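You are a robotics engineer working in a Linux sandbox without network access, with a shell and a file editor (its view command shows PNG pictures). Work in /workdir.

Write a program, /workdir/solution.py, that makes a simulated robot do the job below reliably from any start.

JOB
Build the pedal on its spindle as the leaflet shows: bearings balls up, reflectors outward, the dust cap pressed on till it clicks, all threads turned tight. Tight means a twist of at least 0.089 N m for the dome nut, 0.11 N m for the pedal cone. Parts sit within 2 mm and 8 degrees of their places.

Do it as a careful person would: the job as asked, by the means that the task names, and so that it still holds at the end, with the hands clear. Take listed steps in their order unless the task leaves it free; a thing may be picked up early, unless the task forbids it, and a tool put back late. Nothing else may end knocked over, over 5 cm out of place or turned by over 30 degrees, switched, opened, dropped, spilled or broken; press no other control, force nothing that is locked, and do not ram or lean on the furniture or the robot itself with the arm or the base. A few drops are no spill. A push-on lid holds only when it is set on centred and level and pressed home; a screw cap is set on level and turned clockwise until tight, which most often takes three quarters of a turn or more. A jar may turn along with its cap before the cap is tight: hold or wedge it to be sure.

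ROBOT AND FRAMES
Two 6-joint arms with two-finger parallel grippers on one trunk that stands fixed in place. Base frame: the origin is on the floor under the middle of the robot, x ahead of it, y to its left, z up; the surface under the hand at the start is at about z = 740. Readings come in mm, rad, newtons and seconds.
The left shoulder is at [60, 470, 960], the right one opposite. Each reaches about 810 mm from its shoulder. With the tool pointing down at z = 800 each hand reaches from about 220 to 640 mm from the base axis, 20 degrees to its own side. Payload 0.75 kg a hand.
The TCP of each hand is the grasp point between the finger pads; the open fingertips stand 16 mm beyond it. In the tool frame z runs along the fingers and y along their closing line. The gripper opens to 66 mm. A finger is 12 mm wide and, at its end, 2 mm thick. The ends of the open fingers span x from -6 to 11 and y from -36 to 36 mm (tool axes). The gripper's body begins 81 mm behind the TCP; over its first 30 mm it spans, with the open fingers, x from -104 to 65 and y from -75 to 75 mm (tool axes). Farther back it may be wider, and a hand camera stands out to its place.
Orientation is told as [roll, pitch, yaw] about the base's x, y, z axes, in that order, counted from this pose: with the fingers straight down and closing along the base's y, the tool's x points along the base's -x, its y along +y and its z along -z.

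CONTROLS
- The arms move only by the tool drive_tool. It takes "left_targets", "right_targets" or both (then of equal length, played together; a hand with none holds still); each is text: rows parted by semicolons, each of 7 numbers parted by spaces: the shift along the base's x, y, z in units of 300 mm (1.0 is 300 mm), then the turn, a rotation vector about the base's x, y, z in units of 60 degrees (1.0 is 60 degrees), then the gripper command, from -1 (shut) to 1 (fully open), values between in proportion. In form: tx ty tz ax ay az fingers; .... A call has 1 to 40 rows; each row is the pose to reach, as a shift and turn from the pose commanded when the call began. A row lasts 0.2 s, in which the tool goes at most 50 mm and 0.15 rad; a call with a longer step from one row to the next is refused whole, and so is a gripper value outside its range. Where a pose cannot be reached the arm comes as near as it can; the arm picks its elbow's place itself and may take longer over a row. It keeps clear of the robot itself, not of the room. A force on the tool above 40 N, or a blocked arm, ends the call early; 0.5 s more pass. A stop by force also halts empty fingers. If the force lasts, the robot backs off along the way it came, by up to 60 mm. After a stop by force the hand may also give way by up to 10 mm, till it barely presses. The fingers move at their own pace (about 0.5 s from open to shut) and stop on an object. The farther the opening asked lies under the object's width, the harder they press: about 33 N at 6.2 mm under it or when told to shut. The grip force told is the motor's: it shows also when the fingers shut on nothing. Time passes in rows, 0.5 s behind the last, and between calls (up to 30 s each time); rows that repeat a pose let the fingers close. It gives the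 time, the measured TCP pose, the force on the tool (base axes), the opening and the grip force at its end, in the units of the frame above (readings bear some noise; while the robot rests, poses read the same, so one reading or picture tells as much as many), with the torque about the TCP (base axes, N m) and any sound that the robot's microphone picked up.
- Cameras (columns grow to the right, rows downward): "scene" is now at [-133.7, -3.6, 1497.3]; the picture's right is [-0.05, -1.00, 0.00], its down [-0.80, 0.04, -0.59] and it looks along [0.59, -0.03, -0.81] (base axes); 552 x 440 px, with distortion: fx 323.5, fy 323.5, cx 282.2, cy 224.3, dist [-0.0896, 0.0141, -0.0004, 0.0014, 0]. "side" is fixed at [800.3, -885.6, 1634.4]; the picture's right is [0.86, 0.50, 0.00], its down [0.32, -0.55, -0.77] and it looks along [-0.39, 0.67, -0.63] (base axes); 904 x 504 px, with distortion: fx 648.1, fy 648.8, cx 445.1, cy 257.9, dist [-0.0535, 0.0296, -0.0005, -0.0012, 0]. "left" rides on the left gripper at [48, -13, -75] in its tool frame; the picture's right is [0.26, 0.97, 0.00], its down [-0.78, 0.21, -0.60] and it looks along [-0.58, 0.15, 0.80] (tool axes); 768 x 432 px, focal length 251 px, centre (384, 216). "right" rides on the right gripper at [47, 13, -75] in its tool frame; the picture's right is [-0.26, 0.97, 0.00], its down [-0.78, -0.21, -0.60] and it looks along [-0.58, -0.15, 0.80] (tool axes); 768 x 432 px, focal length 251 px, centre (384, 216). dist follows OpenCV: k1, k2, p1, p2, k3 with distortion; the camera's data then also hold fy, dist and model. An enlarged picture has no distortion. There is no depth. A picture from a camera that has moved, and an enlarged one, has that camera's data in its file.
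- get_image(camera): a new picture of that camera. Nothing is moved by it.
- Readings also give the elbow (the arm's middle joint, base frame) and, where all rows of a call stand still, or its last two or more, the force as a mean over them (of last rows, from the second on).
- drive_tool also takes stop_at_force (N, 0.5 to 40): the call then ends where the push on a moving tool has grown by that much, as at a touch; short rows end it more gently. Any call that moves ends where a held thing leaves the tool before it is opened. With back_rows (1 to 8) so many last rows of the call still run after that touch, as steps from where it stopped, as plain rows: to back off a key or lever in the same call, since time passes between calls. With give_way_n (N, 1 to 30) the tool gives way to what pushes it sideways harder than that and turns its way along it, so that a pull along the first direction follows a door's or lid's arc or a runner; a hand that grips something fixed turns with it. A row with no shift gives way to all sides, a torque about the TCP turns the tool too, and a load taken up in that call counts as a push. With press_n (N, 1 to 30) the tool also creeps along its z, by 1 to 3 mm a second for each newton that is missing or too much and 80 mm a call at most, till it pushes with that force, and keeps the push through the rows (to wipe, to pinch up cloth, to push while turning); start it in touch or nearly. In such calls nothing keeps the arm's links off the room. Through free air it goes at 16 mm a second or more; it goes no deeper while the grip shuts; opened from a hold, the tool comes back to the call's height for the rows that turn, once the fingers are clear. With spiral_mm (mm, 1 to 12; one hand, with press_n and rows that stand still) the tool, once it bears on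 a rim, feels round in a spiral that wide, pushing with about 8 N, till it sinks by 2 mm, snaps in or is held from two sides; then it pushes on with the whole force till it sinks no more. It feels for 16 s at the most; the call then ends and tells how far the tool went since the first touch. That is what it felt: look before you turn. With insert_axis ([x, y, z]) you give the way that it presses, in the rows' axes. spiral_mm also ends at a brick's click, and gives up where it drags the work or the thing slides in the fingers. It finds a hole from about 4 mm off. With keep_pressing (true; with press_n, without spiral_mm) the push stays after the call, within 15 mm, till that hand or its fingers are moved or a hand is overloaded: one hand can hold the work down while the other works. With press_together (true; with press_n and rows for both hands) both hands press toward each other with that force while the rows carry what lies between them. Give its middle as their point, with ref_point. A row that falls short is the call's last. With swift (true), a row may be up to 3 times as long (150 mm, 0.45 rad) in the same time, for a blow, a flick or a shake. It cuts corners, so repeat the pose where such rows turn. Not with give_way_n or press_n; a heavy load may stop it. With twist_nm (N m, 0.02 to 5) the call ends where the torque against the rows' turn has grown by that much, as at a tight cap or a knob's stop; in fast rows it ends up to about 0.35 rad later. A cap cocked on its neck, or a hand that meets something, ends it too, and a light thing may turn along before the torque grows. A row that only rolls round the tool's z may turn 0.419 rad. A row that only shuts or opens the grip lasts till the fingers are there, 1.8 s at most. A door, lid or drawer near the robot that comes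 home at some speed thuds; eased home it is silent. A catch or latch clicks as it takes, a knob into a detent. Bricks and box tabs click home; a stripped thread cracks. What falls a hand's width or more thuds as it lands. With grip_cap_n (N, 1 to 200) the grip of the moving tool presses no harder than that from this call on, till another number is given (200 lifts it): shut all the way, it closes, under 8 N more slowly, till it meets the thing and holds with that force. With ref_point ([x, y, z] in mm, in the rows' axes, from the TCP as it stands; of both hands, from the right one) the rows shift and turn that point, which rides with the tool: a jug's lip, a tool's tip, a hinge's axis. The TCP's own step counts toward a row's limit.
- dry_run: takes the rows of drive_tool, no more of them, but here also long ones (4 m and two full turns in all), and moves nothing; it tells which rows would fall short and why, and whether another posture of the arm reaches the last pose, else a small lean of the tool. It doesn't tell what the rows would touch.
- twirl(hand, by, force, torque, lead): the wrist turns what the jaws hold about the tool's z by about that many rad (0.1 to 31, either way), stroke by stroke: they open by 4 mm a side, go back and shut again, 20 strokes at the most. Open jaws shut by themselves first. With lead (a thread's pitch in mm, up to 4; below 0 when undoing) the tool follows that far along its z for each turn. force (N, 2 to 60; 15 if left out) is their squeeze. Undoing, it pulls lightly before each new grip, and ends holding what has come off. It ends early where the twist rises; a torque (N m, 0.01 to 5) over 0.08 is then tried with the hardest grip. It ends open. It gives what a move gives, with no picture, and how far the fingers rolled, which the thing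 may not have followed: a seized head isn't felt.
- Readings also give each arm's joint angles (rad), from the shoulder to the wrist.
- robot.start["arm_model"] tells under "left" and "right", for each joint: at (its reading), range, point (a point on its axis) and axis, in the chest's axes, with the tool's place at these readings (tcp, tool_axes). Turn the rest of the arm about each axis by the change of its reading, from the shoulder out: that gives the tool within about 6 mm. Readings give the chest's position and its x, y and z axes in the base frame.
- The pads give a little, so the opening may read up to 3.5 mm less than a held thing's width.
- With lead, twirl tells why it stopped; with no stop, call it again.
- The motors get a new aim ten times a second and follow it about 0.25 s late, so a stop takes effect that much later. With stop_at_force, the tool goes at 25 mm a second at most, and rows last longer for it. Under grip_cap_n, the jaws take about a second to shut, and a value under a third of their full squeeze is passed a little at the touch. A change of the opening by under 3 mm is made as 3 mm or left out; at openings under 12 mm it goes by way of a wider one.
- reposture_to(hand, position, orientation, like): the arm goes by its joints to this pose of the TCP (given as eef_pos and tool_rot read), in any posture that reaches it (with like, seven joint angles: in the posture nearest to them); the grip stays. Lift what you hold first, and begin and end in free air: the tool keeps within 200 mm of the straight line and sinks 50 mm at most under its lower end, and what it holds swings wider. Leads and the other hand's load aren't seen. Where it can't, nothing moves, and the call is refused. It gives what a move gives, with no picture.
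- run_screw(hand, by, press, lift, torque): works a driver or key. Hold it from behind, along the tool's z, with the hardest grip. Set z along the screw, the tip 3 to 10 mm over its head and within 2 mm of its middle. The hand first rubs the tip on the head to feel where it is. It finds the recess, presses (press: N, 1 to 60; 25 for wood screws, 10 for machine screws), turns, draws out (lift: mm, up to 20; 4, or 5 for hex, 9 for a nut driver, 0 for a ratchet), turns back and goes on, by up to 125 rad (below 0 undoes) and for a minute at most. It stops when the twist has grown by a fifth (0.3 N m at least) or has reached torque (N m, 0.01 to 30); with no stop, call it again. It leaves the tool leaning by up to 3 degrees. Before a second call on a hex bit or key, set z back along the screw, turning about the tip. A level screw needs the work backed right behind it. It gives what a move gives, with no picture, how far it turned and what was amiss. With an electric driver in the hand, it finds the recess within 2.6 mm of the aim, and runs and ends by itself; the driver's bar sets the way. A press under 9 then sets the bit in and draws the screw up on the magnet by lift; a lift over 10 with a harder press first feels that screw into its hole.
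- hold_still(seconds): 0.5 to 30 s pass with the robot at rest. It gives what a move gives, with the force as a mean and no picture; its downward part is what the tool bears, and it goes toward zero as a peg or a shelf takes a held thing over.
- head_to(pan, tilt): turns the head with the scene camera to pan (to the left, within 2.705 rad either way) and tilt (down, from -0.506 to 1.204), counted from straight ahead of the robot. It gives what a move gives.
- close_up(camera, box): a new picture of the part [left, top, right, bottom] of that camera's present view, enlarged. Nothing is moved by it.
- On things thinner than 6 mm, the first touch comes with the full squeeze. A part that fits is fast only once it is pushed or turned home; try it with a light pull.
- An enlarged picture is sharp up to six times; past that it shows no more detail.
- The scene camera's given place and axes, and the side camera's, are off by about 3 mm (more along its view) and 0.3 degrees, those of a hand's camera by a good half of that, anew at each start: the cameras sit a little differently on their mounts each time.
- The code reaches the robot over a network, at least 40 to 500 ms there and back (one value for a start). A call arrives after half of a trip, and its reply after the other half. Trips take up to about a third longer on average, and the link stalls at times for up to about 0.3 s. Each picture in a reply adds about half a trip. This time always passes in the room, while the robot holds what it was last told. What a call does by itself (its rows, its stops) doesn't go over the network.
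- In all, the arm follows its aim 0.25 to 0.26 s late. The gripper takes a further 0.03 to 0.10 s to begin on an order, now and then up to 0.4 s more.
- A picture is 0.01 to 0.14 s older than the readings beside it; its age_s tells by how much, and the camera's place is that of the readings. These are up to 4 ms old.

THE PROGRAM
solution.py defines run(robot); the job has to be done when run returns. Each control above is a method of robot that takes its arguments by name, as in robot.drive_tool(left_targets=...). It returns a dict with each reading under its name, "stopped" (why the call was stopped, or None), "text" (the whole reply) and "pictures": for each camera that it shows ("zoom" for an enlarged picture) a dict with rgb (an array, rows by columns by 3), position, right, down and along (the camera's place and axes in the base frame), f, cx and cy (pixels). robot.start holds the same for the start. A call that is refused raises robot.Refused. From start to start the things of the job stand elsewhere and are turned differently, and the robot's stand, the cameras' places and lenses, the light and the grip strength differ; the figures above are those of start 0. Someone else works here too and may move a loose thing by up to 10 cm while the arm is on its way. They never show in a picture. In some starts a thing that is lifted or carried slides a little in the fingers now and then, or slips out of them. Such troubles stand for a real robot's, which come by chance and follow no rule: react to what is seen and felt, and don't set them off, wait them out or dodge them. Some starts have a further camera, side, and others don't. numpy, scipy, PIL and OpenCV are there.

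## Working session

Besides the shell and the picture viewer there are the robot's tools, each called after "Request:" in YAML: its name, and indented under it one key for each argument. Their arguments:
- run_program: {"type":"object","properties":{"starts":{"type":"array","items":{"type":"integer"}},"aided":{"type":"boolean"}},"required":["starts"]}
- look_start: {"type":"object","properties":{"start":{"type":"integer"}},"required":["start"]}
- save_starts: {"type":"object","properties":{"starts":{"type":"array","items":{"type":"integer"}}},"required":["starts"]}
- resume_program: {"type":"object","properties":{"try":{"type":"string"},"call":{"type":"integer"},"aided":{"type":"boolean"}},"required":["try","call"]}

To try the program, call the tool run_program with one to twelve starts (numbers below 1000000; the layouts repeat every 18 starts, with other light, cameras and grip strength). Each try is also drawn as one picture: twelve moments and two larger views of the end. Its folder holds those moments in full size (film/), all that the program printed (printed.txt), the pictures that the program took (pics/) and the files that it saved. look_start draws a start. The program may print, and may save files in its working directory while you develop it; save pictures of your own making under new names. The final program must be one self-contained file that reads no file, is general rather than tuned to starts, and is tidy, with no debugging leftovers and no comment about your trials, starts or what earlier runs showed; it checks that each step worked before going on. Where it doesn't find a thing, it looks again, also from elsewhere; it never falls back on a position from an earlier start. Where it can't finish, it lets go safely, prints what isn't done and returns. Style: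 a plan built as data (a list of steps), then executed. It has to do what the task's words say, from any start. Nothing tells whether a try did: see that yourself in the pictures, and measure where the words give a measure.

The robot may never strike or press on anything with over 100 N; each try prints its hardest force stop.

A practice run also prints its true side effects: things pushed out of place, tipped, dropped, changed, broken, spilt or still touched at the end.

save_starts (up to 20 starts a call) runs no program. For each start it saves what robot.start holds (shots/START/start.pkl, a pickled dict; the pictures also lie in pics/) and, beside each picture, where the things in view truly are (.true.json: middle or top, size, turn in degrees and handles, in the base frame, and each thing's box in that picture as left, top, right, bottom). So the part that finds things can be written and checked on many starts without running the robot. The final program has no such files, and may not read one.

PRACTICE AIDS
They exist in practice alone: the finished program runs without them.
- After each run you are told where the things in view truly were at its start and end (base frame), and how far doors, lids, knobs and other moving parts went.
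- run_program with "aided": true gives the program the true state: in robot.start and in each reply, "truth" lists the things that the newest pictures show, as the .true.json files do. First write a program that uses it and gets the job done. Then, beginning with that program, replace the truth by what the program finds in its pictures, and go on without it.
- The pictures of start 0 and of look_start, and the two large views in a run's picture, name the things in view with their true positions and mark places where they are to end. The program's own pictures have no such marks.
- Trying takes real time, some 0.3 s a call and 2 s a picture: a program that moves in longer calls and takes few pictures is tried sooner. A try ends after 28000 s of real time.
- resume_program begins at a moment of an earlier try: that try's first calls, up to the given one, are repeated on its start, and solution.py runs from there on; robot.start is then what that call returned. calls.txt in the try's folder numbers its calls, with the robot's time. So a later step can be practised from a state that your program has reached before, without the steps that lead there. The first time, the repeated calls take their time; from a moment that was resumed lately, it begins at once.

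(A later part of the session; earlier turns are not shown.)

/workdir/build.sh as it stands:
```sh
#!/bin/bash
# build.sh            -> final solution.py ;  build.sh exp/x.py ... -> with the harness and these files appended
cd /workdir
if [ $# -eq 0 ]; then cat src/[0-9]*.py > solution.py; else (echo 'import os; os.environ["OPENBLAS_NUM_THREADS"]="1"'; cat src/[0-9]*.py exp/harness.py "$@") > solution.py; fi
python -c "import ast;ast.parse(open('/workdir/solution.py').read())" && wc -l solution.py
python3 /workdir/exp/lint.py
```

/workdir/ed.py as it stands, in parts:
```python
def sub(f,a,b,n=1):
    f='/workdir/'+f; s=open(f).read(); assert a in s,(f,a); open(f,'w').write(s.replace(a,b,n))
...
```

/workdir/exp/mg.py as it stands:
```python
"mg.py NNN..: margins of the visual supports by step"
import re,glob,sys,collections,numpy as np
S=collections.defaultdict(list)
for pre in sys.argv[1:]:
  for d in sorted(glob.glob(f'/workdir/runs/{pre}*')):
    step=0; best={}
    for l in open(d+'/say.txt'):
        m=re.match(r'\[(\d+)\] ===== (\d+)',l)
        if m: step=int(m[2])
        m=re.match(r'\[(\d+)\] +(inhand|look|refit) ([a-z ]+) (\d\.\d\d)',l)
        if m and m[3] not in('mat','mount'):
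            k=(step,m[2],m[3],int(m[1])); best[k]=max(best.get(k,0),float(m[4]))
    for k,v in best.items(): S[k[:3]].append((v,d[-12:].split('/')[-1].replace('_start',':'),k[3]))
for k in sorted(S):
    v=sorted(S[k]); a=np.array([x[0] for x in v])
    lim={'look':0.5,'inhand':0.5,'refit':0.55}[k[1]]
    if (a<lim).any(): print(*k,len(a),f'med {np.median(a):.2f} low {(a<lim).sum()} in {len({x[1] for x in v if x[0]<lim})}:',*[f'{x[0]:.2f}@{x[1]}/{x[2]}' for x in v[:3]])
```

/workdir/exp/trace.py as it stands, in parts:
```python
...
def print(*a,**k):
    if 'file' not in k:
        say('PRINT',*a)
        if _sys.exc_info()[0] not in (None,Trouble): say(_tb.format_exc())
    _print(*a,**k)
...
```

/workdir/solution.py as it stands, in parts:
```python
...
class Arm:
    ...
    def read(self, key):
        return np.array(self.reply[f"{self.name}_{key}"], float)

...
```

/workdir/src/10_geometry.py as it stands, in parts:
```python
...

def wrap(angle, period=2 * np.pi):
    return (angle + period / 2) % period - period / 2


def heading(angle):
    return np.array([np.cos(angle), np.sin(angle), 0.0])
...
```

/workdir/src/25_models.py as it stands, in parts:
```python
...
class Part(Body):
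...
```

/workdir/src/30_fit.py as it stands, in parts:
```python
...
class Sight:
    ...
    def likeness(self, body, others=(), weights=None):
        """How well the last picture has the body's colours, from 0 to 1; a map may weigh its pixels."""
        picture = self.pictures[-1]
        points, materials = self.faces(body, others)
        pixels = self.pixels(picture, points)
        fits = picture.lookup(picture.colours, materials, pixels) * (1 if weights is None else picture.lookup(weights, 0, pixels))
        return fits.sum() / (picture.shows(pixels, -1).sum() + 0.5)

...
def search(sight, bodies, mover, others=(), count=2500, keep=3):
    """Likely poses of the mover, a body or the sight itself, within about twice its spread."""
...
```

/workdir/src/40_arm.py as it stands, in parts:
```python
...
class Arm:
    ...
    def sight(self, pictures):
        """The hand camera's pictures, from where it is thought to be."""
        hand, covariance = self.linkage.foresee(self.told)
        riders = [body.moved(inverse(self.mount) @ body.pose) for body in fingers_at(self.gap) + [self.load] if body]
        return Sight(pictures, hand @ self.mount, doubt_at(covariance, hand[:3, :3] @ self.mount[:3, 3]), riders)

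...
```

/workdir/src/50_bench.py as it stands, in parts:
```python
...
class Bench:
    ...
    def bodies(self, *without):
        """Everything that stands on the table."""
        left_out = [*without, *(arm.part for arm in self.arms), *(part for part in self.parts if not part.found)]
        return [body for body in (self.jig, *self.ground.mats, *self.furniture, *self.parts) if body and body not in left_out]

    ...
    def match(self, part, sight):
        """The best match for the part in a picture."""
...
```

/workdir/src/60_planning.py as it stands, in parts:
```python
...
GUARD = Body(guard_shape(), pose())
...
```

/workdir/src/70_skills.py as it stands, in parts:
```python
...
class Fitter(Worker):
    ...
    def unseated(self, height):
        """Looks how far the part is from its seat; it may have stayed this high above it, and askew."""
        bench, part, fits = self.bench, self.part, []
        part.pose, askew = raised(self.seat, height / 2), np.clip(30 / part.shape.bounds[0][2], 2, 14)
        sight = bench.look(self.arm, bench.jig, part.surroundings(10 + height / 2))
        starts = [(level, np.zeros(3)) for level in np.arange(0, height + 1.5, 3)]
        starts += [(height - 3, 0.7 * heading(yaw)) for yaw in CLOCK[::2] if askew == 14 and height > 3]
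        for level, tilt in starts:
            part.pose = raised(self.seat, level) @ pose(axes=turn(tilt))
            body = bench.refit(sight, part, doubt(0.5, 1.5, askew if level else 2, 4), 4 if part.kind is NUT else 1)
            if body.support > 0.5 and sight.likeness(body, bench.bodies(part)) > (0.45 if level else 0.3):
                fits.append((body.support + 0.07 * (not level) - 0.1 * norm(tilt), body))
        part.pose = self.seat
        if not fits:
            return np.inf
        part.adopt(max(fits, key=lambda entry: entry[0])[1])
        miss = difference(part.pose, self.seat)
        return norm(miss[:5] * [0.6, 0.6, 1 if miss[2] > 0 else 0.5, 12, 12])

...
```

```bash
cd /workdir && grep -n -A6 "def on_level" src/*.py; cat > _e.py <<'E'
from ed import *
import re
sub('src/10_geometry.py','''def wrap(angle, period=2 * np.pi):
    return (angle + period / 2) % period - period / 2


''','',1)
sub('exp/trace.py','K6=np','def wrap(angle, period=2 * np.pi): return (angle + period / 2) % period - period / 2\nK6=np',1)
s=open('src/30_fit.py').read()
s=re.sub(r'    def on_level\(.*?\n\n','',s,count=1,flags=re.S); open('src/30_fit.py','w').write(s)
E
python3 _e.py; ./build.sh; python3 exp/lint.py x; awk 'length>140' solution.py | wc -l;  awk 'length>130' solution.py | wc -l; awk 'length>120' solution.py | wc -l; sleep 480; wc -l dumps/044*/say.txt
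```

```text
src/30_fit.py:151:    def on_level(self, picture, pixels, z):
src/30_fit.py-152-        """Where the pixels' rays meet the height z."""
src/30_fit.py-153-        rays = picture.ray(pixels) @ self.pose[:3, :3].T
src/30_fit.py-154-        return self.pose[:3, 3] + rays * ((z - self.pose[2, 3]) / np.minimum(rays[..., 2:], -1e-3))
src/30_fit.py-155-
src/30_fit.py-156-
src/30_fit.py-157-def doubt(across, up, tilt, yaw):
2662 solution.py
UNUSED run
17
36
91
  1468 dumps/044_start108/say.txt
  1508 dumps/044_start109/say.txt
  1681 dumps/044_start110/say.txt
  1455 dumps/044_start111/say.txt
  1470 dumps/044_start112/say.txt
  1535 dumps/044_start113/say.txt
  1527 dumps/044_start115/say.txt
  1517 dumps/044_start117/say.txt
  1731 dumps/044_start119/say.txt
   905 dumps/044_start121/say.txt
    21 dumps/044_start123/say.txt
    44 dumps/044_start124/say.txt
 14862 total
```

```bash
cd /workdir && sed -n 143,156p src/30_fit.py; grep -n "\.ray(\|def ray" src/*.py; sleep 200; python3 - <<'E'
import re,glob,collections
S=collections.defaultdict(list)
for d in sorted(glob.glob('/workdir/dumps/044*')):
    step=0
    for l in open(d+'/say.txt'):
        m=re.match(r'\[(\d+)\] ===== (\d+)',l)
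        if m: step=int(m[2])
        m=re.match(r'\[(\d+)\] LIKE ([a-z ]+) (\S+) (\S+) level (\d+)',l)
        if m and m[5]=='0': S[step,m[2]].append((float(m[4]),float(m[3]),d[-3:]))
for k in sorted(S):
    v=S[k]
    print(*k,len(v),'| like',*[f'{a:.2f}/{b:.2f}@{c}' for a,b,c in sorted(v)[:4]],f'med {sorted(v)[len(v)//2][0]}','| sup',*[f'{b:.2f}@{c}' for a,b,c in sorted(v,key=lambda x:x[1])[:3]])
E
```

```text
        return hidden

    def pixel_rates(self, picture, points):
        """How the pixels of points move as the points move: N x 2 x 3."""
        local = carry(inverse(self.pose), points)
        axes = self.pose[:3, :3].T
        return picture.f / local[:, 2, None, None] * (axes[:2] - (local[:, :2] / local[:, 2:])[:, :, None] * axes[2])


def doubt(across, up, tilt, yaw):
    """The covariance of a pose that may be off by so many mm and degrees."""
    return np.diag(np.maximum([across, across, up, tilt * DEG, tilt * DEG, yaw * DEG], 1e-4) ** 2)


src/30_fit.py:47:    def ray(self, pixels):
2 seal 19 | like 0.73/0.77@115 0.73/0.79@119 0.77/0.73@109 0.79/0.73@108 med 0.85 | sup 0.51@112 0.70@117 0.72@124
3 bearing 12 | like 0.54/0.80@117 0.55/0.80@111 0.58/0.87@110 0.59/0.88@124 med 0.63 | sup 0.79@121 0.80@111 0.80@117
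4 studded plate 12 | like 0.61/0.77@111 0.66/0.75@115 0.72/0.85@110 0.73/0.84@112 med 0.8 | sup 0.75@115 0.76@109 0.77@111
5 barrel 16 | like 0.11/0.77@108 0.18/0.82@108 0.50/0.86@108 0.61/0.83@113 med 0.8 | sup 0.70@117 0.73@115 0.74@121
6 tread block 12 | like 0.79/0.76@117 0.81/0.76@115 0.84/0.70@108 0.84/0.73@113 med 0.88 | sup 0.70@108 0.71@119 0.73@113
7 tread block 12 | like 0.84/0.65@111 0.85/0.75@112 0.85/0.83@110 0.86/0.78@119 med 0.87 | sup 0.64@115 0.65@111 0.69@121
8 reflector 12 | like 0.58/0.82@111 0.62/0.79@123 0.70/0.84@124 0.75/0.84@109 med 0.78 | sup 0.77@110 0.79@123 0.81@119
9 reflector 11 | like 0.69/0.87@110 0.75/0.83@112 0.76/0.85@113 0.83/0.77@115 med 0.87 | sup 0.67@121 0.77@115 0.79@111
10 outer plate 12 | like 0.82/0.89@121 0.85/0.89@115 0.86/0.82@119 0.86/0.87@121 med 0.91 | sup 0.81@112 0.82@119 0.84@109
11 washer 29 | like 0.67/0.83@111 0.75/0.79@119 0.76/0.82@119 0.76/0.82@119 med 0.83 | sup 0.58@121 0.59@115 0.62@121
12 washer 18 | like 0.42/0.81@124 0.58/0.78@108 0.76/0.67@117 0.80/0.57@117 med 0.87 | sup 0.57@117 0.59@117 0.64@121
13 dome nut 10 | like 0.86/0.77@117 0.87/0.87@108 0.88/0.80@124 0.91/0.82@109 med 0.92 | sup 0.77@117 0.80@113 0.80@124
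14 dome nut 10 | like 0.89/0.83@108 0.90/0.82@113 0.90/0.82@117 0.90/0.85@115 med 0.91 | sup 0.82@113 0.82@117 0.83@108
15 bearing 10 | like 0.72/0.82@119 0.72/0.86@115 0.73/0.80@113 0.75/0.83@109 med 0.76 | sup 0.80@111 0.80@113 0.81@117
16 cone 10 | like 0.69/0.69@110 0.91/0.68@117 0.92/0.70@113 0.92/0.77@109 med 0.93 | sup 0.65@111 0.66@108 0.68@117
17 dust cap 19 | like 0.91/0.89@111 0.91/0.93@112 0.93/0.84@113 0.93/0.85@117 med 0.94 | sup 0.84@113 0.84@115 0.85@111
```

```bash
cd /workdir && cat > _e.py <<'E'
from ed import *
import re
s=open('src/30_fit.py').read()
s=re.sub(r'    def ray\(.*?\n\n','',s,count=1,flags=re.S); open('src/30_fit.py','w').write(s)
sub('src/70_skills.py','''            if body.support > 0.5 and sight.likeness(body, bench.bodies(part)) > (0.45 if level else 0.3):
''','''            colour = 0.45 if level else 0.3 if body.support < 0.72 else 0.08       # steel may mirror the table
            if body.support > 0.5 and sight.likeness(body, bench.bodies(part)) > colour:
''',1)
E
python3 _e.py; ./build.sh; cat exp/e13.py; cat exp/sl.py; cat exp/dr.py; cd exp; python3 sl.py 044 | tail -20
```

```text
2659 solution.py
# drop test
_rng=np.random.default_rng(START); _D={'on':False}
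_follow=Arm.follow
def _dropping(arm,path,*a,**k):
    if not(_D['on'] and arm.load and len(path)>3 and not a and not k): return _follow(arm,path,*a,**k)
    if _D['skip']: _D['skip']-=1; return _follow(arm,path)
    _D['on']=False; n=int(_rng.integers(1,len(path)+1)); o=arm.opening
    _follow(arm,path[:n]); arm.drive([arm.command],opening=arm.gap+5); arm.drive([arm.command],opening=o); arm.take_over()
    say('NOTE DROPPED',arm.load.name,f'row {n}/{len(path)} from',_f(arm.hand[:3,3],0)); return 'test drop'
Arm.follow=_dropping
class _Trial(Fitter):
    def work(s):
        if not s.arm.load: s.fetch()
        s.travel(raised(s.bench.jig.pose@s.site,s.step.depth+22)@inverse(s.arm.load.pose)); s.inspect()
        if s.step.kind is not CAP: s.unload()
_run=run
def run(robot):
    robot=Rec(robot); b=Bench(robot); failed=set()
    try:
        for i,step in enumerate(PLAN):
            if i in(14,) or (i in(8,9) and i-2 in failed) or (4 in failed and 4<i<13) or (10 in failed and i in(11,12)): continue
            _D.update(on=i>12 or i>1 and _rng.random()<0.4,skip=int(_rng.random()<0.85))
            ok=(_Trial if i>12 else step.worker)(b,step).carry_out(); say('NOTE RESULT',i,step.title,ok,Rec.n-Rec.since)
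            if not ok: failed.add(i)
    except Exception: say(_tb.format_exc())
import re,glob,sys,numpy as np
for d in sorted(glob.glob(f'/workdir/runs/{sys.argv[1]}*')):
    T=open(d+'/say.txt').read().split('\n'); out=[]; last=None; trav=False; fresh=False
    for l in T:
        if 'fingers' in l: last=None
        if 'travel' in l: trav=True
        m=re.match(r'\[(\d+)\]\s+inhand ([a-z ]+) (\S+) \[(.*?)\] at \[(.*)\]',l)
        if m and m[2]!='mount':
            v=np.array(m[4].split(),float); at=np.array(m[5].split(),float)
            if last is None: out.append(f"\n   {m[1]} {m[2][:9]:9s} pick {v[0]:.1f} {v[2]:.1f} ({v[3]:.0f} {v[4]:.0f}) z{at[2]:.1f}")
            elif trav: out.append(f" | trav {v[0]:.1f} {v[2]:.1f} ({v[3]:.0f} {v[4]:.0f})"+(' ***' if abs(v[[0,2]]).max()>0.8 or abs(v[3:5]).max()>3 else ''))
            last=at; trav=False
    print(d.split('/')[-1],''.join(out))
"dr.py NNN: the outcome of each injected drop"
import sys,re,glob
for d in sorted(glob.glob(f'/workdir/runs/{sys.argv[1]}*')):
    cur=None
    for l in open(d+'/say.txt'):
        if 'DROPPED' in l: cur=[re.sub(r'NOTE DROPPED |row |from ','',l.strip()),0,'']
        elif cur and 'RECOVER' in l: cur[1]+=1
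        elif 'RESULT' in l:
            if cur and (cur[1]>1 or 'False' in l or len(sys.argv)>2): print(d[-2:],cur[0],'rec',cur[1],*l.split()[-2:])
            cur=None
   364 tread blo pick -0.4 0.7 (1 0) z67.8 | trav -0.0 -0.0 (0 -0)
   417 reflector pick 0.6 0.2 (-0 0) z52.6 | trav -0.1 0.0 (0 -0)
   457 reflector pick -0.2 0.2 (-1 -0) z65.9 | trav 0.0 0.0 (-0 0)
044_start124 
   56 seal      pick -0.3 -0.4 (2 -1) z12.8 | trav -0.0 -0.0 (1 -0)
   128 bearing   pick 0.3 0.3 (0 0) z14.0 | trav -0.1 0.1 (0 -0)
   216 studded p pick 0.1 0.0 (0 -0) z74.3 | trav 0.0 0.0 (0 0)
   290 barrel    pick -0.1 -0.0 (0 -0) z66.5 | trav 0.0 -0.1 (-0 -0)
   357 tread blo pick -0.1 0.3 (0 0) z68.1 | trav 0.0 -0.0 (0 0)
   407 tread blo pick -0.4 1.0 (1 0) z67.8 | trav -0.0 -0.0 (0 -0)
   453 reflector pick -0.5 0.2 (1 -0) z65.1 | trav 0.1 -0.1 (0 -0)
   497 reflector pick -1.1 0.2 (-0 -1) z65.8 | trav 0.0 0.2 (-0 0)
   542 outer pla pick -0.3 -0.1 (0 -0) z13.3 | trav 0.0 -0.0 (0 -0)
   654 washer    pick -0.4 0.0 (-1 1) z13.0 | trav 0.0 -0.1 (-0 -0)
   690 washer    pick -0.1 0.3 (-0 1) z14.3 | trav -0.2 0.2 (1 0)
   730 dome nut  pick 0.3 0.1 (0 0) z18.4 | trav 0.0 -0.2 (0 0)
   869 dome nut  pick 0.5 0.5 (-0 0) z19.3 | trav 0.1 -0.2 (0 0)
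   1028 bearing   pick -0.0 0.5 (0 0) z14.0 | trav -0.1 0.1 (0 -0)
   1080 cone      pick -0.3 -0.0 (0 -0) z18.5 | trav -0.2 0.2 (-0 -0)
   1241 dust cap  pick 0.2 -0.0 (0 0) z22.4 | trav -0.1 0.0 (0 -0)
```

```bash
cd /workdir && python3 - <<'E'
import re,glob,collections
S=collections.defaultdict(list)
for d in sorted(glob.glob('/workdir/runs/042*')):
    cur=None
    for l in open(d+'/say.txt'):
        m=re.search(r'DROPPED ([a-z ]+) row',l)
        if m: cur=m[1]; t=None
        m=re.search(r'(?:RECOVER \d|PUT).*TRUE.* tilt (\d+)',l)
        m2=re.search(r'match [a-z ]+ (\S+) .*tilt (\d+)',l)
        if cur and m2 and float(m2[1])>0.42 and t is None: t=m2[2]
        if cur and m and 'RECOVER 1' not in l and 'RECOVER' in l: t='T'+m[1]
        if cur and 'RESULT' in l: S[cur].append(f"{t}{'' if 'True' in l else 'F'}"); cur=None
for k,v in S.items(): print(k,*v)
E
```

```text
seal T179F 1 None
bearing T0F 1 1 0 T52F 25 T34F T50F 0 0 T51F 0 0 T0F 0 0 T51F T0F
studded plate T5F 7 10 T100 99 99 None
barrel T58F T90F T90F None None
tread block 90 76 T102F T0F T90F T90F 90 90 T90 0
reflector T90F 90 0 0 90 90 90 90
outer plate T166F T0F T4 T0F
dome nut 0 T0F 0 T90F 0 0 0 T160 0 0 0
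cone 90 T0 32 0 0 T0 0 None T180 90 T0
dust cap 0 0 0 0 0 0 33F 0 0 0 0
washer T55F 0 0 0 T0F T180 0
```

```bash
cd /workdir && ./build.sh exp/trace.py exp/e13.py
pgrep -fa dump.py
```

```text
2800 solution.py
```

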